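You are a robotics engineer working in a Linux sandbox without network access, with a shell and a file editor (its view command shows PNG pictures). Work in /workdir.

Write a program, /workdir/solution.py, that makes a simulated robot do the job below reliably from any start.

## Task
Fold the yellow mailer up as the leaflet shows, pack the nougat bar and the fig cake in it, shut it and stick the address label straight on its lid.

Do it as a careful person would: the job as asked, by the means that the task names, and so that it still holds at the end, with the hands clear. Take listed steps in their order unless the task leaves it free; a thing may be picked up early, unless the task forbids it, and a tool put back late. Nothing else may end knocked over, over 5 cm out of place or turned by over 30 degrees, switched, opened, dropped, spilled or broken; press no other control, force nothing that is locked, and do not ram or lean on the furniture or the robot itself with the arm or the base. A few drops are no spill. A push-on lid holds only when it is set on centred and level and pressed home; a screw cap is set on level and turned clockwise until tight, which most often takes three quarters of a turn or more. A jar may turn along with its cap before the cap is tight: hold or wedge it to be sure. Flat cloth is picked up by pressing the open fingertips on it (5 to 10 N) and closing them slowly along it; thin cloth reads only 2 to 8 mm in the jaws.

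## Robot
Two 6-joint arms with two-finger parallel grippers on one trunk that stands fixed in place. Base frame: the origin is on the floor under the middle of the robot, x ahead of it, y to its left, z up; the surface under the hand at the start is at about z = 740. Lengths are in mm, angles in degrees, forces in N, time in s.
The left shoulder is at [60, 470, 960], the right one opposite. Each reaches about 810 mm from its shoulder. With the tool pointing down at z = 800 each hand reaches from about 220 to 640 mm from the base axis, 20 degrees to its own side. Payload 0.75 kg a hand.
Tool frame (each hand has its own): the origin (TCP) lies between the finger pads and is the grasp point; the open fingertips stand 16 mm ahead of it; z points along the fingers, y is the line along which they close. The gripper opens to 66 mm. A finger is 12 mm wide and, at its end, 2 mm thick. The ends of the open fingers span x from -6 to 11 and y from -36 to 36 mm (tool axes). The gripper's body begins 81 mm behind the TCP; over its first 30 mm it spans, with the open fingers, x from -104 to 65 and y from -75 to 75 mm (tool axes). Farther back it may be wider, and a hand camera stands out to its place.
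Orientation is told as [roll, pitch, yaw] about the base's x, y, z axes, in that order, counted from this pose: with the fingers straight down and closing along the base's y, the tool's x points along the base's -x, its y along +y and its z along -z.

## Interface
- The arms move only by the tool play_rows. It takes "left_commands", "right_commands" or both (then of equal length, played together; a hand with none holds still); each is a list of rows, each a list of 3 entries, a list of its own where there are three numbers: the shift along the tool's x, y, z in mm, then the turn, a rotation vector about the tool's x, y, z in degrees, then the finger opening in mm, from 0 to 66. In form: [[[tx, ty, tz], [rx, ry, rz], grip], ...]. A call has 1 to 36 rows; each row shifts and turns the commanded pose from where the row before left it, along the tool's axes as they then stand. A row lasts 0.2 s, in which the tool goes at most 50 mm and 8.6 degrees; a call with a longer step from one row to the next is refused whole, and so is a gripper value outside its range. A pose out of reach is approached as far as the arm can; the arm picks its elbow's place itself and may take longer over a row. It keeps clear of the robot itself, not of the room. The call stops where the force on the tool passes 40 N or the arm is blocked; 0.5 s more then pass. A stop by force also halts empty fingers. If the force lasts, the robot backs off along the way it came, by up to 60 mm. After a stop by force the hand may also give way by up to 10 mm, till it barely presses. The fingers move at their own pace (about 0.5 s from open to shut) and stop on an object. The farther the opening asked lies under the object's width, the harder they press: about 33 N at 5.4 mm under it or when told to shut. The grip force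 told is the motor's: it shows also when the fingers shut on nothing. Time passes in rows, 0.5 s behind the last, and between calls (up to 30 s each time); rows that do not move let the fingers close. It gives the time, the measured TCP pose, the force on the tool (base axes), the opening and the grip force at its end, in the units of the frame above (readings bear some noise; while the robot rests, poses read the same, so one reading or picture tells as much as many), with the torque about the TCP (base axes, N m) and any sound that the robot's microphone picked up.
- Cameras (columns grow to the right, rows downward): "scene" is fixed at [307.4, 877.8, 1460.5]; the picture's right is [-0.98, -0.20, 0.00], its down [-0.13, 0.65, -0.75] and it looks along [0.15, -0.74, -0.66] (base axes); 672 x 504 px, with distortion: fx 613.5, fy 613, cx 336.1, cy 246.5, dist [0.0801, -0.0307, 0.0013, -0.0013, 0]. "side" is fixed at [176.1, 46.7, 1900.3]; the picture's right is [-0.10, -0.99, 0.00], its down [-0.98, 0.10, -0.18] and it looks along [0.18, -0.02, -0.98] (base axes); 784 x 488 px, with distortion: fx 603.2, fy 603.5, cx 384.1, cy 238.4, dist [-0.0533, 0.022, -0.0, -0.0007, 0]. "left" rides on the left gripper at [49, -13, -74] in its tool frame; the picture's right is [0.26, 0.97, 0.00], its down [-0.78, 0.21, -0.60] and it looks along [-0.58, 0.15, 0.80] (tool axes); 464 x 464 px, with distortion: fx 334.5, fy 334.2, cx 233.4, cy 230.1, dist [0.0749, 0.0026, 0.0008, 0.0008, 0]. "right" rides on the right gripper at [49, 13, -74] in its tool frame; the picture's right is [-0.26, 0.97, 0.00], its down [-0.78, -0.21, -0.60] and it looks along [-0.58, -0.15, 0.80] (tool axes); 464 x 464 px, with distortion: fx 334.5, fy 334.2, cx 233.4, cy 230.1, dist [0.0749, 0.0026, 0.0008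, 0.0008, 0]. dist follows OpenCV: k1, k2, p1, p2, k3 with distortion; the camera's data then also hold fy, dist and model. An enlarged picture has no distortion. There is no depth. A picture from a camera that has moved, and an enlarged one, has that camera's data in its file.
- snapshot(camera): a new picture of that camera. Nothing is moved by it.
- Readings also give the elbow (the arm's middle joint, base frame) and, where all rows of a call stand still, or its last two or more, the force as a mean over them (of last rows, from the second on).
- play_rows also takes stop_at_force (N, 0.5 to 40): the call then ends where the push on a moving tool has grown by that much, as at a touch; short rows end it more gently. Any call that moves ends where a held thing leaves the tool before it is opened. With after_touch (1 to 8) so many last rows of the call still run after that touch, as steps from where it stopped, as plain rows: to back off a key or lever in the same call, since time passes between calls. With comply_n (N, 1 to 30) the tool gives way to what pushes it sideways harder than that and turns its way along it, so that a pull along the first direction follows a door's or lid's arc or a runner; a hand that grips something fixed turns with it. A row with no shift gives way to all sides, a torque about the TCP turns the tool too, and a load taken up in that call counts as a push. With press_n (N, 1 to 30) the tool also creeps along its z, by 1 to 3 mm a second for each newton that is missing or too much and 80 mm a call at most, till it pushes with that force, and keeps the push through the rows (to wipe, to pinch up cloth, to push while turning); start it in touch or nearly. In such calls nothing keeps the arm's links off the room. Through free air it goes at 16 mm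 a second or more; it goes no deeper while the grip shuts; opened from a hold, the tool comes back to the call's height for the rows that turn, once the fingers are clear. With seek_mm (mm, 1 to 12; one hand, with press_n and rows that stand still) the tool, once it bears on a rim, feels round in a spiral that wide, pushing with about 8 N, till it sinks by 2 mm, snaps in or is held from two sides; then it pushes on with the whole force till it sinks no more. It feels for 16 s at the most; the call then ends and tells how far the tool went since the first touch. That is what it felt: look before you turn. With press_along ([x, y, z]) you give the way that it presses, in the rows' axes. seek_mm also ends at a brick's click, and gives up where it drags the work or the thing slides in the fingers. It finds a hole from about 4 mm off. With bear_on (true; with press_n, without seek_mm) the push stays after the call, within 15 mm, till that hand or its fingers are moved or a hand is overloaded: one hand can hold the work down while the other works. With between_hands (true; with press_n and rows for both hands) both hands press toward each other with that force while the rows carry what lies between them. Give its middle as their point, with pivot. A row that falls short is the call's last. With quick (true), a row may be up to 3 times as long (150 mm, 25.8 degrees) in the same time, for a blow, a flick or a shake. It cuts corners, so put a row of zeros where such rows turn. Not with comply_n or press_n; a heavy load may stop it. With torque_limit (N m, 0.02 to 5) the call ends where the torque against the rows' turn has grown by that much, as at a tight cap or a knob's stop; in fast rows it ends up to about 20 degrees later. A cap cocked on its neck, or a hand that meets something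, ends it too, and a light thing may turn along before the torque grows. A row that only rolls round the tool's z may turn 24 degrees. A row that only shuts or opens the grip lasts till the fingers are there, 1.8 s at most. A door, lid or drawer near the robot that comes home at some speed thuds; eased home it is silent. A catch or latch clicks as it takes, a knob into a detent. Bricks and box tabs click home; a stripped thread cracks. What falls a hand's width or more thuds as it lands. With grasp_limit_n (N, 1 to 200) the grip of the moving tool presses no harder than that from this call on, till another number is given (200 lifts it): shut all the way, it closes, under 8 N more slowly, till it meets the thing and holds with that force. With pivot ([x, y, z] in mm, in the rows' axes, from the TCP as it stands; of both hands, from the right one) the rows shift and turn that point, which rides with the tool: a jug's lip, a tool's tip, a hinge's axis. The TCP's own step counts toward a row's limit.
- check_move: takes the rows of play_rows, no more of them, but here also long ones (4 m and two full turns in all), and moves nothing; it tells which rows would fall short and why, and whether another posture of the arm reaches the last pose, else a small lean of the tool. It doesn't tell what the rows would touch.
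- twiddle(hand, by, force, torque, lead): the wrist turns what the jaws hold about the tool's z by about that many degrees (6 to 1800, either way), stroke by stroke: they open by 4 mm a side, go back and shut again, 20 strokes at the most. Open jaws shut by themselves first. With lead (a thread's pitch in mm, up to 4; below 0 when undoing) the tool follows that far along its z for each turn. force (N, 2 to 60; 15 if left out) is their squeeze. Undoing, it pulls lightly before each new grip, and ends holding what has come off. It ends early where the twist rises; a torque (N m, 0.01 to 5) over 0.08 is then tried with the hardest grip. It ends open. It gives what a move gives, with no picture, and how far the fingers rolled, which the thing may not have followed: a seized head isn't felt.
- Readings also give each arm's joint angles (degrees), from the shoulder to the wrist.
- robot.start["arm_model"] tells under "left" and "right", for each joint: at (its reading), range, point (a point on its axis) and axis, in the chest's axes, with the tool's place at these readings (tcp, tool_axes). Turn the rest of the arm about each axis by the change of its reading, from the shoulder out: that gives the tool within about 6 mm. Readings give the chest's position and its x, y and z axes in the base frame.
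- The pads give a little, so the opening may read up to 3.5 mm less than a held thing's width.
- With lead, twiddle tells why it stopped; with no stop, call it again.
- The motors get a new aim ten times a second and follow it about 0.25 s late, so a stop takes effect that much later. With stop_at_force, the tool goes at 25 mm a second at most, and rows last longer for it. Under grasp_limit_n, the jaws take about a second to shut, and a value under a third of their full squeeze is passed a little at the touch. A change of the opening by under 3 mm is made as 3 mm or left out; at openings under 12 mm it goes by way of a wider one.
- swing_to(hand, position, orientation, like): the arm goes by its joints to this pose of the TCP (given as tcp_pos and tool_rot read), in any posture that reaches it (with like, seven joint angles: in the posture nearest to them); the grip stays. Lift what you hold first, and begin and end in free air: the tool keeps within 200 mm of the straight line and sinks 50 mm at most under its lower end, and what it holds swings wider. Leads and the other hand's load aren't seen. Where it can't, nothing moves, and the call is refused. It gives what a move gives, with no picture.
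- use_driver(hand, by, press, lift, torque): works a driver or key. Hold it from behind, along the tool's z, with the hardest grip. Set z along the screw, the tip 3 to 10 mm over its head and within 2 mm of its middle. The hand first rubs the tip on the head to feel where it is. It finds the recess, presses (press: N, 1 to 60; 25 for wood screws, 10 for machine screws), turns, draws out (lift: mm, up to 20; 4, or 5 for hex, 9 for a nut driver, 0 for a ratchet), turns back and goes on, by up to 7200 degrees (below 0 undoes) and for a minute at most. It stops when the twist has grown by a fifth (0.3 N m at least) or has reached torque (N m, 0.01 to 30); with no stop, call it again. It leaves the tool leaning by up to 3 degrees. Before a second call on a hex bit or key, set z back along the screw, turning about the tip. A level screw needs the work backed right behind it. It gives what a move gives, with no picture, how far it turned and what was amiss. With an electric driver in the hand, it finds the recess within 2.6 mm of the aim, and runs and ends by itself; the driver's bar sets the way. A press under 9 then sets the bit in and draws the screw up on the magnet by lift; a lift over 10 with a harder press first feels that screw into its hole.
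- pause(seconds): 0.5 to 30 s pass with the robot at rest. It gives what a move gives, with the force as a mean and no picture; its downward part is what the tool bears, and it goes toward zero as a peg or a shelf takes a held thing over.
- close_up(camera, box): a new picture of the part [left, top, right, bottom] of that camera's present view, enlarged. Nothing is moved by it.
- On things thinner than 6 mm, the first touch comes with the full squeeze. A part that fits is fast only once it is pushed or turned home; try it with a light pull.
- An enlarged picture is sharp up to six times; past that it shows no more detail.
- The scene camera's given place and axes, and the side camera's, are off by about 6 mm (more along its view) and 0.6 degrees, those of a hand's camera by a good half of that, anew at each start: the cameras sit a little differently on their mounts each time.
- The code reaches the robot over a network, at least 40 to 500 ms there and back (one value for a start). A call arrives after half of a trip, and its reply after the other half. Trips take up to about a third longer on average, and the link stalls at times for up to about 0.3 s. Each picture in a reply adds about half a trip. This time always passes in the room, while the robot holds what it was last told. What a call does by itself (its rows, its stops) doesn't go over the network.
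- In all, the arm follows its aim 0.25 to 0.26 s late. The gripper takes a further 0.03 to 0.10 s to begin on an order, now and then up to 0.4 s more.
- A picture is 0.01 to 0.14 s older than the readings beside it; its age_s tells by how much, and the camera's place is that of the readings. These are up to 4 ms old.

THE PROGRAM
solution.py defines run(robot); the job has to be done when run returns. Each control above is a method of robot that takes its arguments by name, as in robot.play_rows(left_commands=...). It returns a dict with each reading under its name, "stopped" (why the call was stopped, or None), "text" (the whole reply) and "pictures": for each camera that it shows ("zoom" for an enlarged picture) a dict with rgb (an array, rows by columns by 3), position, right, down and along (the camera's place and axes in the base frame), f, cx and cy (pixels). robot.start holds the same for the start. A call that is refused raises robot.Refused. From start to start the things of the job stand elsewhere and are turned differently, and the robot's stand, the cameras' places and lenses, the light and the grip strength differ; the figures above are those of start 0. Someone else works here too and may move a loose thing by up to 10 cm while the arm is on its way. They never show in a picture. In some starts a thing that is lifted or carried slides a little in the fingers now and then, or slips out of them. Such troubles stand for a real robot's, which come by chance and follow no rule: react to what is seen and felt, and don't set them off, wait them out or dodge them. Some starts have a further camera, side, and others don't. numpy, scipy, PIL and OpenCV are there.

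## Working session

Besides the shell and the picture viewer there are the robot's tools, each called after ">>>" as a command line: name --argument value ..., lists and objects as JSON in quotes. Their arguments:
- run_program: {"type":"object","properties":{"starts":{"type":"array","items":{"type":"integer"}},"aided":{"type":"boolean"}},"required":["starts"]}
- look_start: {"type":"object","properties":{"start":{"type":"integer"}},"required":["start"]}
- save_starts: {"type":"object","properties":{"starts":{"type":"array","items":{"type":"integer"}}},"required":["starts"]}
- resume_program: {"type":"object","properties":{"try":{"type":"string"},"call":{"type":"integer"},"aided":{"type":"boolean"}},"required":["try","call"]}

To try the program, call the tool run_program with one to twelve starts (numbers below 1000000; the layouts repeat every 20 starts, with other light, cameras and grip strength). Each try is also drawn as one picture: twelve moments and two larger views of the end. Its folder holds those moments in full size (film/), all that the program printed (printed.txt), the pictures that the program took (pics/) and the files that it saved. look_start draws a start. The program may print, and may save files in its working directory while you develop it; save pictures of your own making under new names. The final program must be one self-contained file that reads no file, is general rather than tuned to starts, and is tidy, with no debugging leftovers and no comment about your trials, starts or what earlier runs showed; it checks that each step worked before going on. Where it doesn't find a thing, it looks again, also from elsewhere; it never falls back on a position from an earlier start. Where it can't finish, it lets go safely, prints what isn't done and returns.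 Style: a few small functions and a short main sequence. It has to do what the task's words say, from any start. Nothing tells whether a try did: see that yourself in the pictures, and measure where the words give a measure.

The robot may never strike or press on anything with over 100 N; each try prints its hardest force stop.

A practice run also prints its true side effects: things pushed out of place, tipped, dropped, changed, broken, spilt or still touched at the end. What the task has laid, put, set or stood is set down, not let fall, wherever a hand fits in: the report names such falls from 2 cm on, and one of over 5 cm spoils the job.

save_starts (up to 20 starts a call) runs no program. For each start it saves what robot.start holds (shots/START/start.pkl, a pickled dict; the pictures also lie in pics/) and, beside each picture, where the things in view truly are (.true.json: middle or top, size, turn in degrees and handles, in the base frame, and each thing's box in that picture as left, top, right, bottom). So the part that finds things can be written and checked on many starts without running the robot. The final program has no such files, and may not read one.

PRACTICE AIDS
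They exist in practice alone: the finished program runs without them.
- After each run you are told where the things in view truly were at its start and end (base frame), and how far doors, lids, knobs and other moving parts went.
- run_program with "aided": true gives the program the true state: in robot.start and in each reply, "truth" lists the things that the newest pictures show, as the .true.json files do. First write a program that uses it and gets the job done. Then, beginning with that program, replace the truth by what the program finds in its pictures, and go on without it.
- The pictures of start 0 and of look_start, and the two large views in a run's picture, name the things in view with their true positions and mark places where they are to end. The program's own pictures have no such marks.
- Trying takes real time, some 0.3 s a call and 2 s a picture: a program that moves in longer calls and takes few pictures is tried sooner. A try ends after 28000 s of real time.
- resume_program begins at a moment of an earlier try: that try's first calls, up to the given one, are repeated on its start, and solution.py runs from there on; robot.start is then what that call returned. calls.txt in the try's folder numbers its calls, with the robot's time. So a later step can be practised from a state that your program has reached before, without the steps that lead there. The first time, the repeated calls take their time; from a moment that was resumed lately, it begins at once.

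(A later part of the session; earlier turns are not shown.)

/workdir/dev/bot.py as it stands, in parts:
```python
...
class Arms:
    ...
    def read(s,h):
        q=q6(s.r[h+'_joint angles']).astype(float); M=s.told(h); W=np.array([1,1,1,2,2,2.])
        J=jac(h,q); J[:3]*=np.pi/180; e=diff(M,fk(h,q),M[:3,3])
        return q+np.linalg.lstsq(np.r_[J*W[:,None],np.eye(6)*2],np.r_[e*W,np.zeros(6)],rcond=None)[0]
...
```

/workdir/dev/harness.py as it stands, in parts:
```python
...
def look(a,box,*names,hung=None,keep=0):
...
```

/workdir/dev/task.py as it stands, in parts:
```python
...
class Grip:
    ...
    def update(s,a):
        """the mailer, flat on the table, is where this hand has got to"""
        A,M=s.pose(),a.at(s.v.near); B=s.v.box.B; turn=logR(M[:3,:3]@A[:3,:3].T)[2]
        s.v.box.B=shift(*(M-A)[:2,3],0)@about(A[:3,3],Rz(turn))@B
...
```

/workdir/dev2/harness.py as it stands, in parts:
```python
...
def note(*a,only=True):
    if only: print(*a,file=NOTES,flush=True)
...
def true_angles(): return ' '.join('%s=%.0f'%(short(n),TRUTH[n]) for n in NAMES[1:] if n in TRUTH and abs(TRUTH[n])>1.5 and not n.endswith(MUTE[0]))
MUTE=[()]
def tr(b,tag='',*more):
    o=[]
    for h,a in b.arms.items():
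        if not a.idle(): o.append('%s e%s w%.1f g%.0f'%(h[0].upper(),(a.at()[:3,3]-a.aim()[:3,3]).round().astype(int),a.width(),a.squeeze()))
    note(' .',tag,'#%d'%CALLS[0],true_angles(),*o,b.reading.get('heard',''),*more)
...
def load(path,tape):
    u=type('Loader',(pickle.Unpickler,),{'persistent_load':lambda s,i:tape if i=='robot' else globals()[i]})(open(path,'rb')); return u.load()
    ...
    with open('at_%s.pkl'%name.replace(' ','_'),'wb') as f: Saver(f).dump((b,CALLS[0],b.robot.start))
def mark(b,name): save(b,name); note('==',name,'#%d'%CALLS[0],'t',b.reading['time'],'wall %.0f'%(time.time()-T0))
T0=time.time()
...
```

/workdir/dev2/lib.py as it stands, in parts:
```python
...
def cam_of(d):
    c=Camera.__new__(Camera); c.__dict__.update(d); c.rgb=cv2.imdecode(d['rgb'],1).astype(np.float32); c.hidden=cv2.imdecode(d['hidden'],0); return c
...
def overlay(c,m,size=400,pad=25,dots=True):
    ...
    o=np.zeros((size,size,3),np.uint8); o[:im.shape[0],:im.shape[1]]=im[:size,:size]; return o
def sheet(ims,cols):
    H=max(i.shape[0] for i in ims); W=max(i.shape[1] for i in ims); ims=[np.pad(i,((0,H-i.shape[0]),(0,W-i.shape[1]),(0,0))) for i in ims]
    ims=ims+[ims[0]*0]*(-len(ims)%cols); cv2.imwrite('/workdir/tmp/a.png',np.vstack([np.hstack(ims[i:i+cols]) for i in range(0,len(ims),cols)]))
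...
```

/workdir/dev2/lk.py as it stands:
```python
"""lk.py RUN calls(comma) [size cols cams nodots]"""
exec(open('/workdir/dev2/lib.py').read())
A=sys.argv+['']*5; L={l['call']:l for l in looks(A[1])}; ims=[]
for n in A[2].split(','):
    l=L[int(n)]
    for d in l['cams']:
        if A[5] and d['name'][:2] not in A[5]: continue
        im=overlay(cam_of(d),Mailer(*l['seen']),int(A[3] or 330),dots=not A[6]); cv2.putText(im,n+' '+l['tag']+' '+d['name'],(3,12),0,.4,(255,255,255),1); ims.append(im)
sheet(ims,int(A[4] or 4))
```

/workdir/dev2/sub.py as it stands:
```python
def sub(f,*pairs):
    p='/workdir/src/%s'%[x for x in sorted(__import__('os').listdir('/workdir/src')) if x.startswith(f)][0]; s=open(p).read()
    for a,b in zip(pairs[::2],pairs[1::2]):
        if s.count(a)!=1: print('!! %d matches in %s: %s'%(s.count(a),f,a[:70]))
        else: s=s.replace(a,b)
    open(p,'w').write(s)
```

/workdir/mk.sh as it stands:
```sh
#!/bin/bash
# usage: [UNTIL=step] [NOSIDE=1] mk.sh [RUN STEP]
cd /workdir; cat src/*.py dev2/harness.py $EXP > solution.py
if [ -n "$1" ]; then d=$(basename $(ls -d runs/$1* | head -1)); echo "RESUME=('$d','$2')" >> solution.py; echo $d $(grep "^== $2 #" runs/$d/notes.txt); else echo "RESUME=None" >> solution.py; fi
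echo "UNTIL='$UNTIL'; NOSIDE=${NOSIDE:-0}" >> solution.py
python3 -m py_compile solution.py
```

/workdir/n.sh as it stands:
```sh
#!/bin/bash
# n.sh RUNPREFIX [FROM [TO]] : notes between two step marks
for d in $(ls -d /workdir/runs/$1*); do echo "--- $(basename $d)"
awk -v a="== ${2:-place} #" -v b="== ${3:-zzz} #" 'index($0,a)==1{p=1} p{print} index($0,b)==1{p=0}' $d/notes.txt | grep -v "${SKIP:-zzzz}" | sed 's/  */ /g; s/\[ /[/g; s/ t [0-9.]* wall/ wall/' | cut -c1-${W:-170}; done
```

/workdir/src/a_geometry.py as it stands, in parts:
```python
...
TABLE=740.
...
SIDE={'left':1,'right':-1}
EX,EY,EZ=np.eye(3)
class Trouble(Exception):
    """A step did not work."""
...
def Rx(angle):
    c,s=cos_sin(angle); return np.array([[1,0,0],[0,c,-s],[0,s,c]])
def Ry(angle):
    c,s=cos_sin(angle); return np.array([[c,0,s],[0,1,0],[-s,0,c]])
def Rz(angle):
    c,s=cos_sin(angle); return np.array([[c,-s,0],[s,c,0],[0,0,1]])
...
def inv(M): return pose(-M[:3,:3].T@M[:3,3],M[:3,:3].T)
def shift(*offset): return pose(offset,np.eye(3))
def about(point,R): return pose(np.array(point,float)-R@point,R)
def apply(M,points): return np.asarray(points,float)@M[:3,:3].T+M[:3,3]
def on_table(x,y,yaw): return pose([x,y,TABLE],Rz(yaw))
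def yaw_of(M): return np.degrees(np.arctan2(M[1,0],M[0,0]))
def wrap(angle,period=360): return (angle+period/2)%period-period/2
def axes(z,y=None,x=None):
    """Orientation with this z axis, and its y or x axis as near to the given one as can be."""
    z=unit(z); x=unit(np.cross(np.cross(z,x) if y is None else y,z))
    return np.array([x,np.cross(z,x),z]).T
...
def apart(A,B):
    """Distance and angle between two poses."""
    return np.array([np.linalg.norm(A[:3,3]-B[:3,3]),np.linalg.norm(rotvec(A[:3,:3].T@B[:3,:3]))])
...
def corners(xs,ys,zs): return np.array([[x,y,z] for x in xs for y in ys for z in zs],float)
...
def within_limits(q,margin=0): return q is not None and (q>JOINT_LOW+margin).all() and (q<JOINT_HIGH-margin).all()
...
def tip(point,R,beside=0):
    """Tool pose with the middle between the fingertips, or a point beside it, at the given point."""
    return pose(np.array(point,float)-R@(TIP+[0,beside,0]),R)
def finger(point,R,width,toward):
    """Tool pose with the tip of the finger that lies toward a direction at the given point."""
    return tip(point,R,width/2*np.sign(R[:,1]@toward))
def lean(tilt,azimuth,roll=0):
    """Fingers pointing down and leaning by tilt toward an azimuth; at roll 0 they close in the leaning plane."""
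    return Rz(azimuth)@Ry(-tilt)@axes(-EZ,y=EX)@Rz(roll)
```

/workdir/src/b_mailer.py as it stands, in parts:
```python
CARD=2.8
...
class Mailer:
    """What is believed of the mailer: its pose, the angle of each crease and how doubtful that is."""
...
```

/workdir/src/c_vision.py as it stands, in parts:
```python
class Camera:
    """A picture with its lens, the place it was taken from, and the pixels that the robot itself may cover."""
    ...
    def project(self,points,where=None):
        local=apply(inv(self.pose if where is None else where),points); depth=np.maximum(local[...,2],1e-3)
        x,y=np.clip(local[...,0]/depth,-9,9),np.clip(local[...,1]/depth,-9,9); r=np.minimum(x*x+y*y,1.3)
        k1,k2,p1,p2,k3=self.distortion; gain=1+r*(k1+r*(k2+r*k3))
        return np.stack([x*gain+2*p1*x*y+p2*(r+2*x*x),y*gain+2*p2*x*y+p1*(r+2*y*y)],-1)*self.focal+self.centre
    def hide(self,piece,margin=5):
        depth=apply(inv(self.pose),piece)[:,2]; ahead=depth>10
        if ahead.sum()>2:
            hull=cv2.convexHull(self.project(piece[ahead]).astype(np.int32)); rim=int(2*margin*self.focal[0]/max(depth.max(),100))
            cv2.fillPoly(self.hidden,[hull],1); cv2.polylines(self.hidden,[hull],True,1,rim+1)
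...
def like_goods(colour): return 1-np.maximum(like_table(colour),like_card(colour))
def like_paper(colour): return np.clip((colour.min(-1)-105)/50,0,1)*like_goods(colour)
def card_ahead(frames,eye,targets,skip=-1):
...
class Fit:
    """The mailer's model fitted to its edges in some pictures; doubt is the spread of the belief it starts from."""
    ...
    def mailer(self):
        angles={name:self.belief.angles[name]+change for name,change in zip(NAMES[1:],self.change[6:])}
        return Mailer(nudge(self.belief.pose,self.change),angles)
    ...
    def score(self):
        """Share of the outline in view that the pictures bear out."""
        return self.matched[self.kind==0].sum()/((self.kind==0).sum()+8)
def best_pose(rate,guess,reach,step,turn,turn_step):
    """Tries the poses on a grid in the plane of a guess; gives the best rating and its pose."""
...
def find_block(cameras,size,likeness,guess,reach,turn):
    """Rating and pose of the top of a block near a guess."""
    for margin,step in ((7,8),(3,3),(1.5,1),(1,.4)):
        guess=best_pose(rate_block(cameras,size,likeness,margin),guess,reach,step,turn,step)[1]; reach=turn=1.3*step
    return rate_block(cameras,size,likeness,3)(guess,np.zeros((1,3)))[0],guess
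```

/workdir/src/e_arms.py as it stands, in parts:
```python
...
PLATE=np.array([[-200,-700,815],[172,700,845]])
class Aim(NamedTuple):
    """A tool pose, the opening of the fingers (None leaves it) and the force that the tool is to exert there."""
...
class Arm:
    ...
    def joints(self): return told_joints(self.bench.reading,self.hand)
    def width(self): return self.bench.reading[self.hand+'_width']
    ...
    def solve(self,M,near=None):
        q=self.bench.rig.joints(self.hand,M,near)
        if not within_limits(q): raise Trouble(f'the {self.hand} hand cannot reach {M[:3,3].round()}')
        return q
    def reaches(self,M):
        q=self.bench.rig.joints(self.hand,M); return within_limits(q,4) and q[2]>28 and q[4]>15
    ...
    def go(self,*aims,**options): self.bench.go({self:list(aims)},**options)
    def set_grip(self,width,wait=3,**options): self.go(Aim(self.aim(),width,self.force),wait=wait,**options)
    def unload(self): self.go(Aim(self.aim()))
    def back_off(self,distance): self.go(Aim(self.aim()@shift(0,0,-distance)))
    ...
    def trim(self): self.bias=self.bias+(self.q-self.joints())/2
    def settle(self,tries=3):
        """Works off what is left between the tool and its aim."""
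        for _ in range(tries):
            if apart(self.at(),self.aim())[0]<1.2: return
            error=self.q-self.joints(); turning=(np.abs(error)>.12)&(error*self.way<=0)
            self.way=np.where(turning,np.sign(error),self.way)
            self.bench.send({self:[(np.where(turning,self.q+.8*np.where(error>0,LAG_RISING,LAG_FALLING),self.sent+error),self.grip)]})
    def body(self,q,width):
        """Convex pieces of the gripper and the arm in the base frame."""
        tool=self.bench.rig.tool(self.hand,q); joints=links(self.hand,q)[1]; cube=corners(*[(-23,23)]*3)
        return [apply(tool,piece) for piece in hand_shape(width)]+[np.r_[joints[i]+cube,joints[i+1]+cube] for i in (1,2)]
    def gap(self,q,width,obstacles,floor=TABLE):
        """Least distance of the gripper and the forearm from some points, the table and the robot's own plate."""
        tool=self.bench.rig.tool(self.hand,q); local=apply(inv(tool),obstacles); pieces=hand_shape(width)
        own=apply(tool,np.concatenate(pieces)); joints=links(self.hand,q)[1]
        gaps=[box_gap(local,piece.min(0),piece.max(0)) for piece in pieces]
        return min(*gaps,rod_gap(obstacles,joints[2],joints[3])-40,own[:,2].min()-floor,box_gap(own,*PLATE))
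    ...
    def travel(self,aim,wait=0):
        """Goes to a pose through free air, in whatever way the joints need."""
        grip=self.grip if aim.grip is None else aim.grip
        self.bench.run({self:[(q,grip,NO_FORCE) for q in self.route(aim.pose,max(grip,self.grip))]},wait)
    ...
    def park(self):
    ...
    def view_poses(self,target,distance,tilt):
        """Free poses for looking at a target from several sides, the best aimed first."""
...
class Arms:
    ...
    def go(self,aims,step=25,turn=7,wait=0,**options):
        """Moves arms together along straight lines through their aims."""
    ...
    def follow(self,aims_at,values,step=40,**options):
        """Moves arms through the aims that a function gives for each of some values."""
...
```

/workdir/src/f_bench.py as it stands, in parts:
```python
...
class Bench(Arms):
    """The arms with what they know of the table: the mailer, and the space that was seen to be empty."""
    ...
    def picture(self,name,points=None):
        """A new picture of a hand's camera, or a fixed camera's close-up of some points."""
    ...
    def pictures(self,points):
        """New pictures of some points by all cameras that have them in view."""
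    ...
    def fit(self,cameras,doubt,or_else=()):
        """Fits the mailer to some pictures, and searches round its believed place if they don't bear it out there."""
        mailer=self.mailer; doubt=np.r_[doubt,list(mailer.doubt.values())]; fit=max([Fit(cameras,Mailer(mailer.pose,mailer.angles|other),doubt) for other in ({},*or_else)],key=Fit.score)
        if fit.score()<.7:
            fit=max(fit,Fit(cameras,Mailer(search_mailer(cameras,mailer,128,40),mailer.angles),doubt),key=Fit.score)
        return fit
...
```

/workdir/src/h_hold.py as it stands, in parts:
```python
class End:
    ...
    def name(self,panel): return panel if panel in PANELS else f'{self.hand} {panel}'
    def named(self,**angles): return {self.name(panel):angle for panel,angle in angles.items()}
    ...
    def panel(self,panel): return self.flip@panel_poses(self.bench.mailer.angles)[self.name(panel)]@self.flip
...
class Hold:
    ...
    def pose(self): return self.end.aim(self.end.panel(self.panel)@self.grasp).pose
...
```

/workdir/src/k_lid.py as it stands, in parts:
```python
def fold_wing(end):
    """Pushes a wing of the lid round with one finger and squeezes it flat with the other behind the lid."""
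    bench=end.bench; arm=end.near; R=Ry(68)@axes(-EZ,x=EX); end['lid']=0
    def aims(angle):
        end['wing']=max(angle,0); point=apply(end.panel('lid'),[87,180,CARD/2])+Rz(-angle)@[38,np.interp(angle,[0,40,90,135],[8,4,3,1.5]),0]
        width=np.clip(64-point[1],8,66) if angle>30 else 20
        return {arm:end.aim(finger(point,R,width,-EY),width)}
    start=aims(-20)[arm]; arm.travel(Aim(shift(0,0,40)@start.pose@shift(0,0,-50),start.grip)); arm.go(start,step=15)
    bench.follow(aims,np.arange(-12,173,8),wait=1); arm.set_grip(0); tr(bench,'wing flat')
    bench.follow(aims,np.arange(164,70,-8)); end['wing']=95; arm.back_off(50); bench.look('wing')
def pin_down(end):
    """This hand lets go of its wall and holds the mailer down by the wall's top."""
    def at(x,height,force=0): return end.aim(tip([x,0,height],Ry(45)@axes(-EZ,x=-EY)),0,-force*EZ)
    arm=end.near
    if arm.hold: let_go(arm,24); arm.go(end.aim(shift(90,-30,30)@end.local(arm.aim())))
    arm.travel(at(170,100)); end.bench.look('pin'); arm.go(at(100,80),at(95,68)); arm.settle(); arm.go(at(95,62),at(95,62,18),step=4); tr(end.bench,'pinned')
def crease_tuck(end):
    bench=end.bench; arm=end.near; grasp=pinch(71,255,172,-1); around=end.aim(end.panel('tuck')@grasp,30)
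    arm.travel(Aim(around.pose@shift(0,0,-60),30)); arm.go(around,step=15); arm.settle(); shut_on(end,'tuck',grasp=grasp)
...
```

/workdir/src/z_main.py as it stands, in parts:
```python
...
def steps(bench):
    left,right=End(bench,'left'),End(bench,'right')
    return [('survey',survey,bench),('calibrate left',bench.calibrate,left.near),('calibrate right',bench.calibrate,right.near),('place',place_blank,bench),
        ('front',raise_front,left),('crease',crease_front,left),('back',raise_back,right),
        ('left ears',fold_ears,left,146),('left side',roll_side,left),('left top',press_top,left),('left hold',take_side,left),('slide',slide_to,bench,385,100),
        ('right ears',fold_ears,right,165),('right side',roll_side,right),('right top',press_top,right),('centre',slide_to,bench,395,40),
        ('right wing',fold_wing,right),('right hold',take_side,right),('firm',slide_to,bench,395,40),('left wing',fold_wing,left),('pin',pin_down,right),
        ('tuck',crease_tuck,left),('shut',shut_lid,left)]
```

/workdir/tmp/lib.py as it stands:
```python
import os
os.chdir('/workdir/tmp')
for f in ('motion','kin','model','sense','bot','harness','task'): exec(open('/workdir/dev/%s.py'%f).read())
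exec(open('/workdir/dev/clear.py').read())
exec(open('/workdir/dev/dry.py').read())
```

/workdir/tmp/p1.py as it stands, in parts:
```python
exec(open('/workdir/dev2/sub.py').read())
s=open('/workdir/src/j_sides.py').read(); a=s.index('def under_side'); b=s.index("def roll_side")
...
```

View /workdir/tmp/a.png

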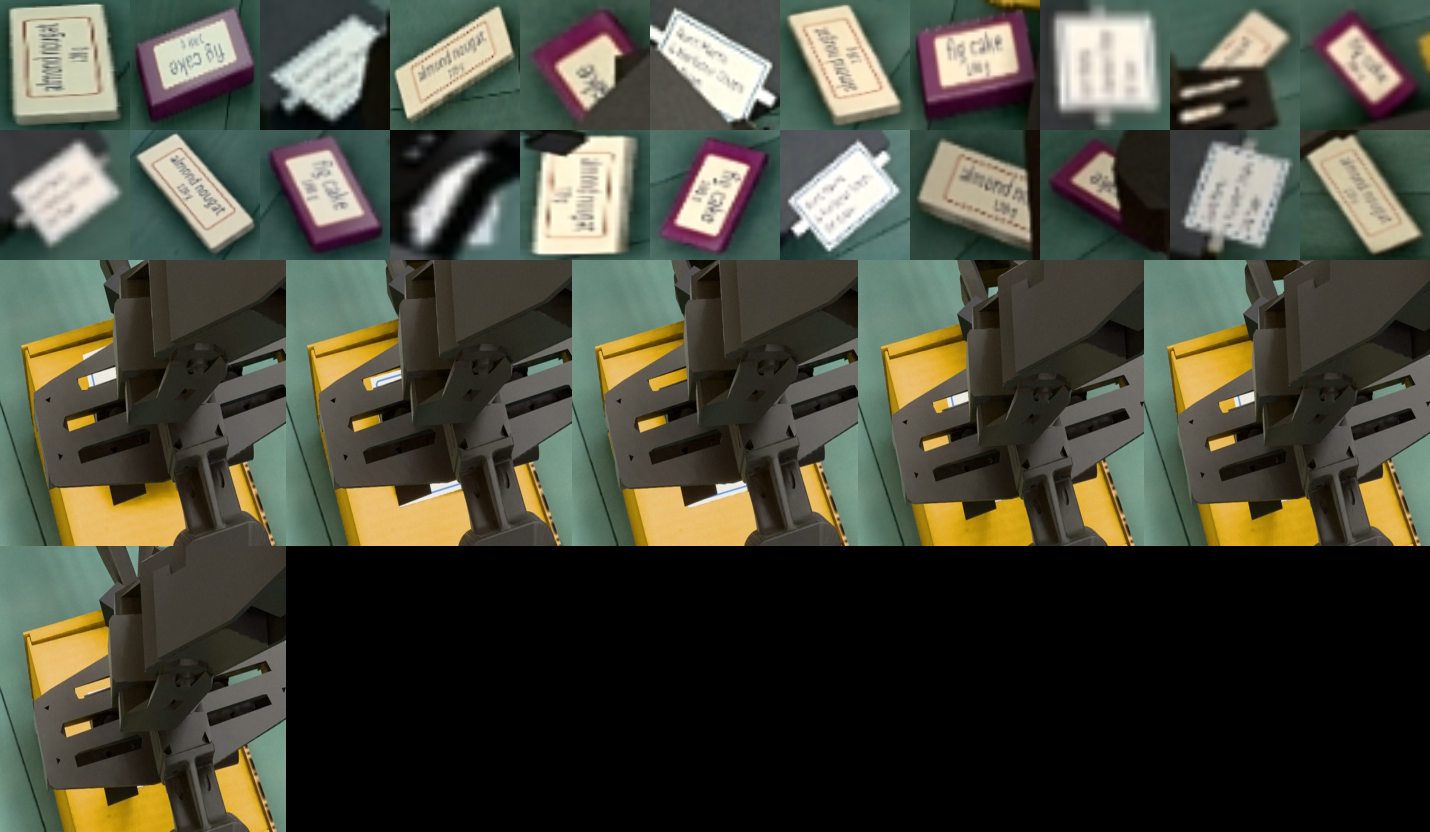

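```bash
cd /workdir && cat > src/l_goods.py <<'E'
class Thing(NamedTuple):
    """Something loose: its size, the height of its top, its colour and the hand on whose side it lies."""
    name:str
    size:tuple
    top:float
    likeness:object
    hand:str
CAKE=Thing('fig cake',(100,50,18),TABLE+18,like_purple,'left')
NOUGAT=Thing('nougat bar',(135,45,17),TABLE+17,like_cream,'left')
LABEL=Thing('address label',(76,50,0),TABLE+75.5,like_paper,'right')
def spot(bench,thing,cameras,guess,reach,turn=90):
    rating,where=find_block(cameras,thing.size,thing.likeness,guess,reach,turn); spotted(thing,cameras,rating,where); return rating,where
def seek(bench,thing):
    """Pose of a thing's top, as the fixed cameras show it or else the hand's camera from one place after another."""
    arm=bench.arms[thing.hand]; middle=pose([400,400*SIDE[arm.hand],thing.top],np.eye(3)); area=apply(middle,corners((-240,240),(-240,240),[0]))
    rating,where=spot(bench,thing,[bench.picture(name,area) for name in bench.rig.fixed],middle,240)
    for target in [where[:3,3],*apply(middle,corners((-90,90),(-130,0,130),[0]))]:
        if rating>.6: break
        for M in arm.view_poses(target,330,0)[:1]:
            arm.travel(Aim(M),wait=1); rating,where=spot(bench,thing,[bench.picture(arm.hand)],middle,240)
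    if rating<=.6: raise Trouble(f'the {thing.name} is nowhere to be seen')
    return where
def sight(bench,thing):
    """Pose of a thing's top as the hand's camera has it from close by."""
    arm=bench.arms[thing.hand]; where=seek(bench,thing)
    for M in arm.view_poses(where[:3,3],240,0)[:2]:
        arm.travel(Aim(M),wait=1); rating,seen=spot(bench,thing,[bench.picture(arm.hand)],where,120)
        if rating>.6: return seen
    raise Trouble(f'the {thing.name} is no longer where it was')
def roomiest(arm,poses,width):
    """Of some poses, one that the arm reaches with room to spare."""
    obstacles=arm.bench.obstacles(arm); reached=[M for M in poses if arm.reaches(M) and arm.reaches(shift(0,0,70)@M)]
    if not reached: raise Trouble(f'the {arm.hand} hand cannot reach {poses[0][:3,3].round()}')
    return max(reached,key=lambda M:min(arm.gap(arm.solve(shift(0,0,40)@M),width,obstacles,0),30)-abs(arm.solve(M)[5])/100)
def check_grip(arm,thing):
    if abs(arm.width()-thing.size[1]+1)>5: raise Trouble(f'the {thing.name} is not in the fingers')
def pick_up(bench,thing,depth):
    """Takes a food by its long sides, softly."""
    arm=bench.arms[thing.hand]; where=sight(bench,thing)
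    for _ in range(3):
        grasp=roomiest(arm,[where@tip([0,0,-depth],axes(-EZ,y=side*EY)) for side in (1,-1)],66)
        arm.travel(Aim(shift(0,0,50)@grasp,66)); arm.settle(2); rating,seen=spot(bench,thing,[bench.picture(arm.hand)],where,16,10)
        if rating>.5 and apart(seen,where)[0]<12: break
        where=sight(bench,thing)
    else: raise Trouble(f'the {thing.name} does not stay where it is')
    grasp=seen@inv(where)@grasp; arm.go(Aim(shift(0,0,depth+8)@grasp),step=12); arm.settle(); arm.go(Aim(grasp),step=6); arm.settle(2); tr(bench,'around')
    arm.set_grip(0,wait=8,grasp_limit_n=4.5); tr(bench,'gripped'); check_grip(arm,thing); arm.go(Aim(shift(0,0,85)@grasp),step=15); check_grip(arm,thing)
def pack(bench,thing,depth,y,height,tilt):
    """Lays a food in the mailer. The hand leans as far as it needs to pass between the front wall and the lid."""
    arm=bench.arms[thing.hand]; pick_up(bench,thing,depth)
    def place(side,offset=(0,0,0),lean_by=tilt):
        return bench.mailer.pose@shift(*offset)@pose([0,y,height],Rx(lean_by))@tip([0,0,thing.size[2]/2-depth],axes(-EZ,x=side*EX))
    side=1 if arm.reaches(place(1)) and arm.reaches(place(1,(0,-60,75))) else -1
    arm.travel(Aim(place(side,(0,-70,80)))); arm.settle(2); check_grip(arm,thing); bench.look('packing')
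    arm.go(Aim(place(side,(0,-14-tilt/4,62))),Aim(place(side,(0,-tilt/4,25))),step=12); arm.settle(2); tr(bench,'above')
    arm.go(Aim(place(side)),step=6); arm.settle(2); tr(bench,'low'); check_grip(arm,thing)
    arm.set_grip(thing.size[1]+5+tilt/3,grasp_limit_n=200); tr(bench,'let go')
    arm.go(Aim(place(side)@shift(0,0,-20)),Aim(place(side,(0,-50,95))),step=12); arm.park(); bench.look('packed'); note(TRUTH.get(thing.name),TRUTH.get('yellow mailer'))
E
cat > src/m_label.py <<'E'
LID_TOP=61.
def label_grasp(tilt,roll):
    """Tool pose, in the label's frame, that pinches the corner which stands out from the feeder."""
    return tip([28,-17,0],Rz(80)@Rx(-tilt)@axes(EY,y=roll*EZ))
def take_label(bench):
    """Pulls the label off the feeder. Gives which way up the hand is."""
    arm=bench.arms[LABEL.hand]; where=sight(bench,LABEL); lid=bench.mailer.pose@shift(0,0,LID_TOP)
    if where[0,1]<0: where=where@about([0,0,0],Rz(180))
    def reached(roll): return all(within_limits(bench.rig.joints(arm.hand,M@label_grasp(20,roll)),3) for M in (where,where@shift(30,-50,40),lid))
    roll=1 if reached(1) else -1
    def at(*offset,grip=None): return Aim(where@shift(*offset)@label_grasp(20,roll),grip)
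    arm.travel(at(40,-45,45,grip=24)); arm.go(at(30,-5,0),step=12); arm.settle(); arm.go(at(0,0,0),step=8); arm.settle(); tr(bench,'at label',arm.q.round())
    arm.set_grip(0); arm.go(at(0,-30,6),step=4); arm.go(at(0,-45,60)); return roll
def stick_label(bench):
    """One hand lays the label's far end on the lid; the other holds it there, and then presses all of it down."""
    left,right=bench.arms.values(); roll=take_label(bench); lid=bench.mailer.pose@shift(0,0,LID_TOP); slip=np.eye(4)
    def hold(x,height,tilt=20,grip=None): return Aim(lid@shift(x,0,height)@inv(slip)@label_grasp(tilt,roll),grip)
    def dab(x,height,force=0): return Aim(lid@tip([x,0,height],lean(30,0,90)),30,-force*EZ)
    right.travel(hold(0,70)); right.go(hold(0,45)); right.settle()
    for M in left.view_poses(lid[:3,3],270,10)[:1]: left.travel(Aim(M),wait=1)
    bench.look('label'); lid=bench.mailer.pose@shift(0,0,LID_TOP)
    hanging=right.at()@inv(label_grasp(20,roll))@shift(0,0,-2)@about([28,-17,0],Rz(80)@Rx(-25)@Rz(-80))
    rating,seen=spot(bench,LABEL,bench.pictures(apply(hanging,corners((-50,50),(-40,40),[0]))),hanging,24,24)
    if rating<.4: raise Trouble('the label is not in the fingers')
    slip=inv(hanging)@seen; note('slip',slip[:3,3],yaw_of(slip))
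    left.travel(dab(-70,50)); right.go(hold(-7,39)); right.settle()
    right.go(hold(-7,30),hold(-3,19),step=3); right.settle(); right.go(hold(0,9,24),step=3); right.settle(); tr(bench,'low')
    left.go(dab(-28,13)); left.settle(); left.go(dab(-28,3),dab(-28,3,8),step=4,wait=1); tr(bench,'held')
    right.go(hold(0,12,24,8),wait=2); right.go(hold(30,17,24),step=4); right.go(hold(100,70,24))
    for x in (-14,0,14,30):
        left.unload(); left.go(dab(x-7,15)); left.go(dab(x,9),dab(x,3),dab(x,3,8),step=4,wait=1); tr(bench,'dab')
    left.unload(); left.go(dab(20,60)); left.park(); right.park(); bench.look('labelled'); lid=bench.mailer.pose@shift(0,0,LID_TOP)
    rating,seen=spot(bench,LABEL,bench.pictures(apply(lid,corners((-90,90),(-60,60),[0]))),lid,40,24); note('stuck',apart(seen,lid))
    if rating<.4: raise Trouble('the label is not on the lid')
E
cat >> dev2/harness.py <<'E'
def spotted(thing,cameras,rating,where):
    t=TRUTH.get(thing.name); e='' if not t else 'e%s'%np.r_[where[:2,3]-t['centre'][:2],where[2,3]-t['foot_top_z'][1],wrap(yaw_of(where)-t['yaw'],180)].round().astype(int)
    note('spot',thing.name,'#%d'%CALLS[0],''.join(c.name[:2] for c in cameras),'%.2f'%rating,np.r_[where[:3,3],yaw_of(where)].round().astype(int),e)
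    LOOKS.append(dict(tag=thing.name,call=CALLS[0],block=(thing.size,where),cams=[{**c.__dict__,'rgb':cv2.imencode('.jpg',c.rgb.astype(np.uint8))[1],'hidden':cv2.imencode('.png',c.hidden)[1]} for c in cameras]))
E
python3 - <<'E'
exec(open('/workdir/dev2/sub.py').read())
sub('c',"def like_paper(colour): return np.clip((colour.min(-1)-105)/50,0,1)*like_goods(colour)",
"""def like_paper(colour): return np.clip((colour.min(-1)-95)/60,0,1)*like_goods(colour)
def like_cream(colour): return np.clip((colour.min(-1)-50)/30,0,1)*like_goods(colour)
def like_purple(colour): return np.clip((colour[...,::2].min(-1)-colour[...,1])/(colour.sum(-1)+30)/.04-.25,0,1)""",
"        return self.matched[self.kind==0].sum()/((self.kind==0).sum()+8)","""        return self.matched[self.kind==0].sum()/((self.kind==0).sum()+8)
    def support(self): return (self.matched[self.kind==0]-.5).sum()""")
sub('f',"for other in ({},*or_else)],key=Fit.score)","for other in ({},*or_else)],key=Fit.support)")
sub('k',"point=apply(end.panel('lid'),[87,180,CARD/2])+Rz(-angle)@[38,np.interp(angle,[0,40,90,135],[8,4,3,1.5]),0]",
"""end['lid']=np.interp(angle,[0,25,90],[0,7,0])
        point=apply(end.panel('lid'),[87,156,CARD/2])+Rz(-angle)@[np.interp(angle,[20,90],[33,30]),np.interp(angle,[0,40,90,135],[8,4,3,1.5]),0]""",
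"    bench.follow(aims,np.arange(-12,173,8),wait=1); arm.set_grip(0); tr(bench,'wing flat')","""    for first in (-12,36,84,132): bench.follow(aims,np.arange(first,first+41,8)); tr(bench,'wing %d'%(first+40))
    arm.set_grip(0); tr(bench,'wing flat')""",
"bench.look('wing')","""bench.look('wing',or_else=[end.named(wing=20)])
    if end['wing']<84: raise Trouble(f'the {end.hand} wing does not stay folded')""","at(95,62,18)","at(95,62,16)")
sub('z',"        ('tuck',crease_tuck,left),('shut',shut_lid,left)]","        ('cake',pack,bench,CAKE,10,24.5,23,24),('nougat',pack,bench,NOUGAT,6,-18,24,0),('tuck',crease_tuck,left),('shut',shut_lid,left),('label',stick_label,bench)]")
s=open('/workdir/dev2/lib.py').read()
s=s.replace("def sheet(","""def block_overlay(c,block,size=330):
    im=c.rgb[...,::-1].astype(np.uint8).copy(); im[c.hidden>0]=(im[c.hidden>0]*.8).astype(np.uint8)+np.uint8([25,0,0]); sz,w=block
    uv=c.project(apply(w,np.array([[1,1,0],[1,-1,0],[-1,-1,0],[-1,1,0]])*sz/2)); cv2.polylines(im,[(uv*16).astype(np.int32)],True,(0,0,255),1,16,4)
    k=size/c.size.max(); return cv2.resize(im,None,fx=k,fy=k,interpolation=cv2.INTER_AREA)
def sheet(""")
open('/workdir/dev2/lib.py','w').write(s)
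s=open('/workdir/dev2/lk.py').read()
s=s.replace("im=overlay(cam_of(d),Mailer(*l['seen']),int(A[3] or 330),dots=not A[6])","im=block_overlay(cam_of(d),l['block'],int(A[3] or 330)) if 'block' in l else overlay(cam_of(d),Mailer(*l['seen']),int(A[3] or 330),dots=not A[6])")
open('/workdir/dev2/lk.py','w').write(s)
E
cat > tmp/fb.py <<'E'
exec(open('/workdir/dev2/lib.py').read())
t0=time.time()
for s in range(20):
    st=pickle.load(open('/workdir/shots/%d/start.pkl'%s,'rb')); b=Bench(type('R',(),dict(start=st))); o=[]; T={}
    for cam in ('scene','side'): T.update({x['name']:x for x in json.load(open('/workdir/shots/%d/pics/000_%s.true.json'%(s,cam)))['things']})
    for th in (CAKE,NOUGAT,LABEL):
      for cam in ('scene','side'):
        c=Camera(st['pictures'][cam])
        for arm in b.arms.values():
            for p in arm.body(arm.joints(),66): c.hide(p,6)
        c.hide(corners(np.linspace(*PLATE[:,0],9),np.linspace(*PLATE[:,1],29),PLATE[:,2]))
        r,w=find_block([c],th.size,th.likeness,pose([400,400*SIDE[th.hand],th.top],np.eye(3)),240,90); t=T.get(th.name)
        o.append('%.2f %3d %3d'%(r,np.hypot(*(w[:2,3]-t['centre'][:2])),wrap(yaw_of(w)-t['yaw'],180)) if t else '%.2f   -   -'%r)
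    print(s,' | '.join(o))
print(time.time()-t0)
E
python3 tmp/fb.py
```

```text
0 0.70  20   0 | 0.00  88 -29 | 0.77  19   0 | 0.91   7   0 | 0.26  31 -11 | 0.00 333 -55
1 0.96   8   0 | 0.43   8  -2 | 0.98   9   0 | 0.86   8   0 | 0.99  16   0 | 0.08  24  26
2 1.00   6   0 | 1.00   1   0 | 0.92   5   0 | 0.59   4  -1 | 0.05  31  20 | 0.66   9   0
3 0.97  14   0 | 0.81   3   0 | 1.00  15   0 | 0.48 250  79 | 0.63  19   0 | 0.70   5   1
4 0.16  32  77 | 1.00   9   0 | 0.99  13   0 | 0.43 266 -77 | 0.89   9  -1 | 0.09 516 -24
5 0.64  19   0 | 1.00  16   0 | 0.74  23   0 | 0.67  14   0 | 0.29  41   3 | 0.93  17   0
6 0.96   6   0 | 1.00   4   0 | 1.00   4   0 | 1.00   4   0 | 0.12 360  76 | 0.73   7   0
7 1.00  12   0 | 0.05  19  71 | 1.00  11   0 | 0.41 175  52 | 0.25  14  80 | 0.58   8   0
8 0.68   9   0 | 1.00  12   0 | 0.97   8   0 | 0.48 194  41 | 0.87   4   0 | 0.27   6  33
9 0.68   2   1 | 0.00 117 -11 | 0.63   1   0 | 0.62  13   0 | 0.90  10   0 | 0.20  17  30
10 0.71  18   0 | 0.81   4   0 | 0.72  15   0 | 1.00   4   0 | 0.44  34 -89 | 0.93   5   0
11 0.59   9   0 | 0.57   3   0 | 1.00   7   0 | 0.99   4   0 | 0.50  24   0 | 0.91   3   0
12 0.91   8   0 | 0.38  30 -87 | 0.62   5   0 | 0.81   6   0 | 0.01 339 -89 | 0.79  10   0
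13 1.00  10   0 | 0.80   8   1 | 1.00   7   0 | 0.46 309 -27 | 0.52  23   1 | 0.95   6   0
14 0.92   9   0 | 1.00   9   0 | 0.75   9   0 | 0.40 156  -5 | 0.93  20   0 | 0.93  10   0
15 0.87  10  -1 | 0.14  39 -53 | 0.69   8   0 | 0.39 108 -59 | 0.78   9   0 | 0.90   1   0
16 0.33  41  88 | 0.56   7   0 | 1.00  20   0 | 1.00   5   0 | 0.51  15   0 | 0.69   9   0
17 1.00  19  -1 | 1.00  10  -1 | 0.72  14   0 | 0.49 207  -2 | 0.47  31   0 | 0.45   8   0
18 0.75  19   0 | 0.90   6   2 | 0.66  16   0 | 0.43 237  30 | 0.05 106  71 | 0.96   4   0
19 1.00  12   0 | 0.57   2   0 | 0.99  11   0 | 0.85   3   0 | 0.64  15   1 | 0.44   1   1
77.7421452999115
```

```bash
cd /workdir && sed -i "s/^MUTE=\[()\]/MUTE=[()]\ndef mute(name): MUTE[0]=() if name in ('survey','calibrate left','calibrate right','place','front','crease','back','left ears','left side','left top') else ('left outer','left top','left inner','left back ear','left front ear') if name in ('left hold','slide','right ears','right side','right top') else ('outer','top','inner','ear')/; s/^            mark(b,name)$/            mark(b,name); mute(name)/" dev2/harness.py && ./mk.sh 070_start14 "right wing"
```

```text
070_start14 == right wing #306 t 551.1 wall 871
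```

>>> resume_program --try "070_start14" --call 306 --aided true

```text
start 14: the program ran to its end; ended at 575 s after 12 calls; force stops 0; side effects: sweets box left side is still touched; sweets box left inner is still touched; picture: runs/071_start14/film.png
truly, at the start (base frame, mm): yellow mailer middle [311.0, 121.0, 741.0], turned -84.0 degrees; nougat bar middle [556.0, 412.0, 748.0], turned -69.0 degrees; yellow mailer inside top [315.0, 121.0, 743.0], turned -84.0 degrees; fig cake middle [407.0, 398.0, 749.0], turned 109.0 degrees; address label middle [466.0, -327.0, 816.0], turned -55.0 degrees; yellow mailer right outer wall middle [323.0, -6.0, 741.0], turned to -0.0 degrees (shut 90.0, open 0.0); yellow mailer right front ear middle [236.0, -8.0, 741.0], turned to -0.0 degrees (shut 90.0, open 0.0); yellow mailer right wall top middle [326.0, -39.0, 741.0], turned to 0.0 degrees (shut 90.0, open 0.0); yellow mailer right inner wall middle [329.0, -71.0, 741.0], turned to 0.0 degrees (shut 90.0, open 0.0); yellow mailer right back ear middle [409.0, 9.0, 741.0], turned to 0.0 degrees (shut 90.0, open 0.0); yellow mailer left back ear middle [386.0, 250.0, 741.0], turned to 0.0 degrees (shut 90.0, open 0.0); yellow mailer front wall middle [223.0, 112.0, 741.0], turned to 0.0 degrees (shut 90.0, open 0.0); yellow mailer left lid wing middle [476.0, 246.0, 741.0], turned to 0.0 degrees (shut 90.0, open 0.0); yellow mailer left inner wall middle [292.0, 313.0, 741.0], turned to 0.0 degrees (shut 90.0, open 0.0); yellow mailer left wall top middle [295.0, 281.0, 741.0], turned to 0.0 degrees (shut 90.0, open 0.0); yellow mailer back wall middle [399.0, 130.0, 741.0], turned to -0.0 degrees (shut 90.0, open 0.0)
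truly, at the end (base frame, mm): yellow mailer middle [384.0, 35.0, 741.0], turned -97.0 degrees; nougat bar middle [556.0, 412.0, 748.0], turned -69.0 degrees; yellow mailer inside top [388.0, 34.0, 743.0], turned -97.0 degrees; fig cake middle [407.0, 398.0, 749.0], turned 109.0 degrees; address label middle [466.0, -327.0, 816.0], turned -55.0 degrees; yellow mailer left front ear middle [363.0, 133.0, 770.0], turned to 89.8 degrees (shut 90.0, open 0.0); yellow mailer left inner wall middle [395.0, 126.0, 771.0], turned to 87.6 degrees (shut 90.0, open 0.0); yellow mailer left outer wall middle [396.0, 132.0, 771.0], turned to 90.3 degrees (shut 90.0, open 0.0); yellow mailer left wall top middle [396.0, 128.0, 800.0], turned to 92.9 degrees (shut 90.0, open 0.0); yellow mailer right lid wing middle [416.0, -76.0, 859.0], turned to 28.9 degrees (shut 90.0, open 0.0); yellow mailer left back ear middle [428.0, 125.0, 769.0], turned to 89.8 degrees (shut 90.0, open 0.0); yellow mailer front wall middle [325.0, 42.0, 771.0], turned to 89.2 degrees (shut 90.0, open 0.0); yellow mailer right wall top middle [373.0, -60.0, 800.0], turned to 93.7 degrees (shut 90.0, open 0.0); yellow mailer left lid wing middle [452.0, 136.0, 859.0], turned to -0.9 degrees (shut 90.0, open 0.0); yellow mailer right back ear middle [405.0, -64.0, 769.0], turned to 89.5 degrees (shut 90.0, open 0.0); yellow mailer back wall middle [442.0, 28.0, 771.0], turned to 91.3 degrees (shut 90.0, open 0.0)
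truly, parts that move: yellow mailer right outer wall turns from 90 (shut) to 0 (open) degrees: -0 at the start, -0 to 90.4 on the way, 89.6 at the end; yellow mailer right front ear turns from 90 (shut) to 0 (open) degrees: -0 at the start, -1.2 to 160.8 on the way, 89.5 at the end; yellow mailer right wall top turns from 90 (shut) to 0 (open) degrees: 0 at the start, 0 to 99.7 on the way, 93.7 at the end; yellow mailer right inner wall turns from 90 (shut) to 0 (open) degrees: 0 at the start, 0 to 109.2 on the way, 85.5 at the end; yellow mailer right back ear turns from 90 (shut) to 0 (open) degrees: 0 at the start, 0 to 162.1 on the way, 89.5 at the end; yellow mailer left back ear turns from 90 (shut) to 0 (open) degrees: 0 at the start, 0 to 90.1 on the way, 89.8 at the end; yellow mailer front wall turns from 90 (shut) to 0 (open) degrees: 0 at the start, 0 to 90.4 on the way, 89.2 at the end; yellow mailer left lid wing turns from 90 (shut) to 0 (open) degrees: 0 at the start, -1 to 0.3 on the way, -0.9 at the end
TROUBLE right wing the right wing does not stay folded
```

```bash
cd /workdir && SKIP=" lid [0-9]" ./n.sh 071 "right wing"
```

```text
--- 071_start14
== right wing #306 wall 798
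 route right 20 margin 2 [153. 0.]
 . wing 28 #309 front=89 wiR=18 L e[6 3 2] w8.2 g33 R e[5 -1 0] w19.9 g0 
 . wing 76 #310 front=89 wiR=44 L e[5 3 2] w8.6 g33 R e[9 -5 4] w34.3 g0 
 . wing 124 #311 front=89 wiR=39 L e[5 5 1] w9.0 g34 R e[19 -13 5] w30.4 g0 
 . wing 172 #312 front=89 lid=7 wiR=30 L e[5 4 1] w8.2 g33 R e[10 -6 2] w10.9 g0 
 . wing flat #313 front=89 lid=7 wiR=30 L e[5 4 1] w8.2 g33 R e[6 -2 1] w0.0 g25 
look wing #318 scsiri 0.88 [382 40 0 -97] e[-2 5 0] front=89 back=91 wiR=30
TROUBLE the right wing does not stay folded #318
```

```bash
cd /workdir && python3 - <<'E'
exec(open('/workdir/dev2/sub.py').read())
s=open('src/k_lid.py').read(); a=s.index('def fold_wing'); b=s.index('def pin_down')
s=s[:a]+'''def fold_wing(end):
    """Pushes a wing of the lid round with one finger and squeezes it flat with the other behind the lid.

    The mailer gives way to the push; the readings of the hand that holds it tell how far.
    """
    bench=end.bench; arm=end.near; R=Ry(68)@axes(-EZ,x=EX); lid=end['lid']; in_hand=inv(end.far.at())@bench.mailer.pose
    def aim(angle,force=0):
        end['wing']=max(angle,0); end['lid']=lid+np.interp(angle,[0,25,90],[0,6,0]); by=lambda *values:np.interp(angle,[0,40,90,135],values)
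        point=apply(end.panel('lid'),[87,158,CARD/2])+Rz(-angle)@[by(34,33,31,30),by(6,4,3,1.5),0]; width=np.clip(64-point[1],8,66) if angle>30 else 20
        return end.aim(finger(point,R,width,-EY),width,Rz(-angle)@EY*-force*by(0,1,1,.5))
    start=aim(-20); arm.travel(Aim(shift(0,0,40)@start.pose@shift(0,0,-50),start.grip)); arm.go(start,aim(-4),step=15)
    for angle in range(8,173,12):
        arm.go(aim(angle,6)); arm.trim(); held=end.far.at()@in_hand; bench.mailer.pose=on_table(*held[:2,3],yaw_of(held))
        tr(bench,'wing %d'%angle,held[:2,3],round(yaw_of(held)),TRUTH.get('yellow mailer',{}).get('yaw'))
    arm.bias=np.zeros(6); arm.set_grip(0); tr(bench,'wing flat')
    arm.go(*[aim(angle) for angle in range(164,70,-8)]); end['wing']=95; arm.back_off(50); bench.look('wing',or_else=[end.named(wing=20)])
    if end['wing']<84: raise Trouble(f'the {end.hand} wing does not stay folded')
'''+s[b:]
open('src/k_lid.py','w').write(s)
E
./mk.sh 070_start14 "right wing"
```

```text
070_start14 == right wing #306 t 551.1 wall 871
```

>>> resume_program --try "070_start14" --call 306 --aided true

```text
start 14: the program ran to its end; ended at 882 s after 211 calls; force stops 0; side effects: sweets box right roll is still touched; picture: runs/072_start14/film.png
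truly, at the start (base frame, mm): yellow mailer middle [311.0, 121.0, 741.0], turned -84.0 degrees; nougat bar middle [556.0, 412.0, 748.0], turned -69.0 degrees; yellow mailer inside top [315.0, 121.0, 743.0], turned -84.0 degrees; fig cake middle [407.0, 398.0, 749.0], turned 109.0 degrees; address label middle [466.0, -327.0, 816.0], turned -55.0 degrees; yellow mailer right outer wall middle [323.0, -6.0, 741.0], turned to -0.0 degrees (shut 90.0, open 0.0); yellow mailer right front ear middle [236.0, -8.0, 741.0], turned to -0.0 degrees (shut 90.0, open 0.0); yellow mailer right wall top middle [326.0, -39.0, 741.0], turned to 0.0 degrees (shut 90.0, open 0.0); yellow mailer right inner wall middle [329.0, -71.0, 741.0], turned to 0.0 degrees (shut 90.0, open 0.0); yellow mailer right back ear middle [409.0, 9.0, 741.0], turned to 0.0 degrees (shut 90.0, open 0.0); yellow mailer left back ear middle [386.0, 250.0, 741.0], turned to 0.0 degrees (shut 90.0, open 0.0); yellow mailer front wall middle [223.0, 112.0, 741.0], turned to 0.0 degrees (shut 90.0, open 0.0); yellow mailer left lid wing middle [476.0, 246.0, 741.0], turned to 0.0 degrees (shut 90.0, open 0.0); yellow mailer left inner wall middle [292.0, 313.0, 741.0], turned to 0.0 degrees (shut 90.0, open 0.0); yellow mailer left wall top middle [295.0, 281.0, 741.0], turned to 0.0 degrees (shut 90.0, open 0.0); yellow mailer back wall middle [399.0, 130.0, 741.0], turned to -0.0 degrees (shut 90.0, open 0.0)
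truly, at the end (base frame, mm): yellow mailer middle [289.0, -414.0, 879.0], turned -58.0 degrees; nougat bar middle [266.0, -433.0, 857.0], turned 119.0 degrees; yellow mailer inside top [289.0, -410.0, 881.0], turned -58.0 degrees; fig cake middle [279.0, -383.0, 852.0], turned -58.0 degrees; address label middle [466.0, -327.0, 816.0], turned -55.0 degrees; yellow mailer right wall top middle [252.0, -425.0, 985.0], turned to 77.4 degrees (shut 90.0, open 0.0); yellow mailer right outer wall middle [280.0, -434.0, 980.0], turned to 89.6 degrees (shut 90.0, open 0.0); yellow mailer right lid wing middle [273.0, -429.0, 970.0], turned to 92.2 degrees (shut 90.0, open 0.0); yellow mailer right inner wall middle [277.0, -432.0, 974.0], turned to 101.8 degrees (shut 90.0, open 0.0); yellow mailer right back ear middle [293.0, -405.0, 983.0], turned to 89.5 degrees (shut 90.0, open 0.0); yellow mailer lid middle [237.0, -397.0, 895.0], turned to 91.1 degrees (shut 90.0, open 0.0); yellow mailer tuck flap middle [243.0, -457.0, 875.0], turned to 88.5 degrees (shut 90.0, open 0.0); yellow mailer back wall middle [283.0, -352.0, 900.0], turned to 91.0 degrees (shut 90.0, open 0.0); yellow mailer front wall middle [241.0, -459.0, 874.0], turned to 89.3 degrees (shut 90.0, open 0.0); yellow mailer left lid wing middle [241.0, -377.0, 807.0], turned to 87.7 degrees (shut 90.0, open 0.0); yellow mailer left inner wall middle [245.0, -378.0, 801.0], turned to 89.3 degrees (shut 90.0, open 0.0)
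truly, parts that move: yellow mailer right outer wall turns from 90 (shut) to 0 (open) degrees: -0 at the start, -0 to 90.4 on the way, 89.6 at the end; yellow mailer right front ear turns from 90 (shut) to 0 (open) degrees: -0 at the start, -0 to 90 on the way, 89.5 at the end; yellow mailer right wall top turns from 90 (shut) to 0 (open) degrees: 0 at the start, 0 to 94.9 on the way, 77.4 at the end; yellow mailer right inner wall turns from 90 (shut) to 0 (open) degrees: 0 at the start, 0 to 101.8 on the way, 101.8 at the end; yellow mailer right back ear turns from 90 (shut) to 0 (open) degrees: 0 at the start, 0 to 90 on the way, 89.5 at the end; yellow mailer left back ear turns from 90 (shut) to 0 (open) degrees: 0 at the start, 0 to 89.8 on the way, 89.5 at the end; yellow mailer front wall turns from 90 (shut) to 0 (open) degrees: 0 at the start, 0 to 89.5 on the way, 89.3 at the end; yellow mailer left lid wing turns from 90 (shut) to 0 (open) degrees: 0 at the start, -0.9 to 172 on the way, 87.7 at the end
TROUBLE shut the mailer is not where it should be
```

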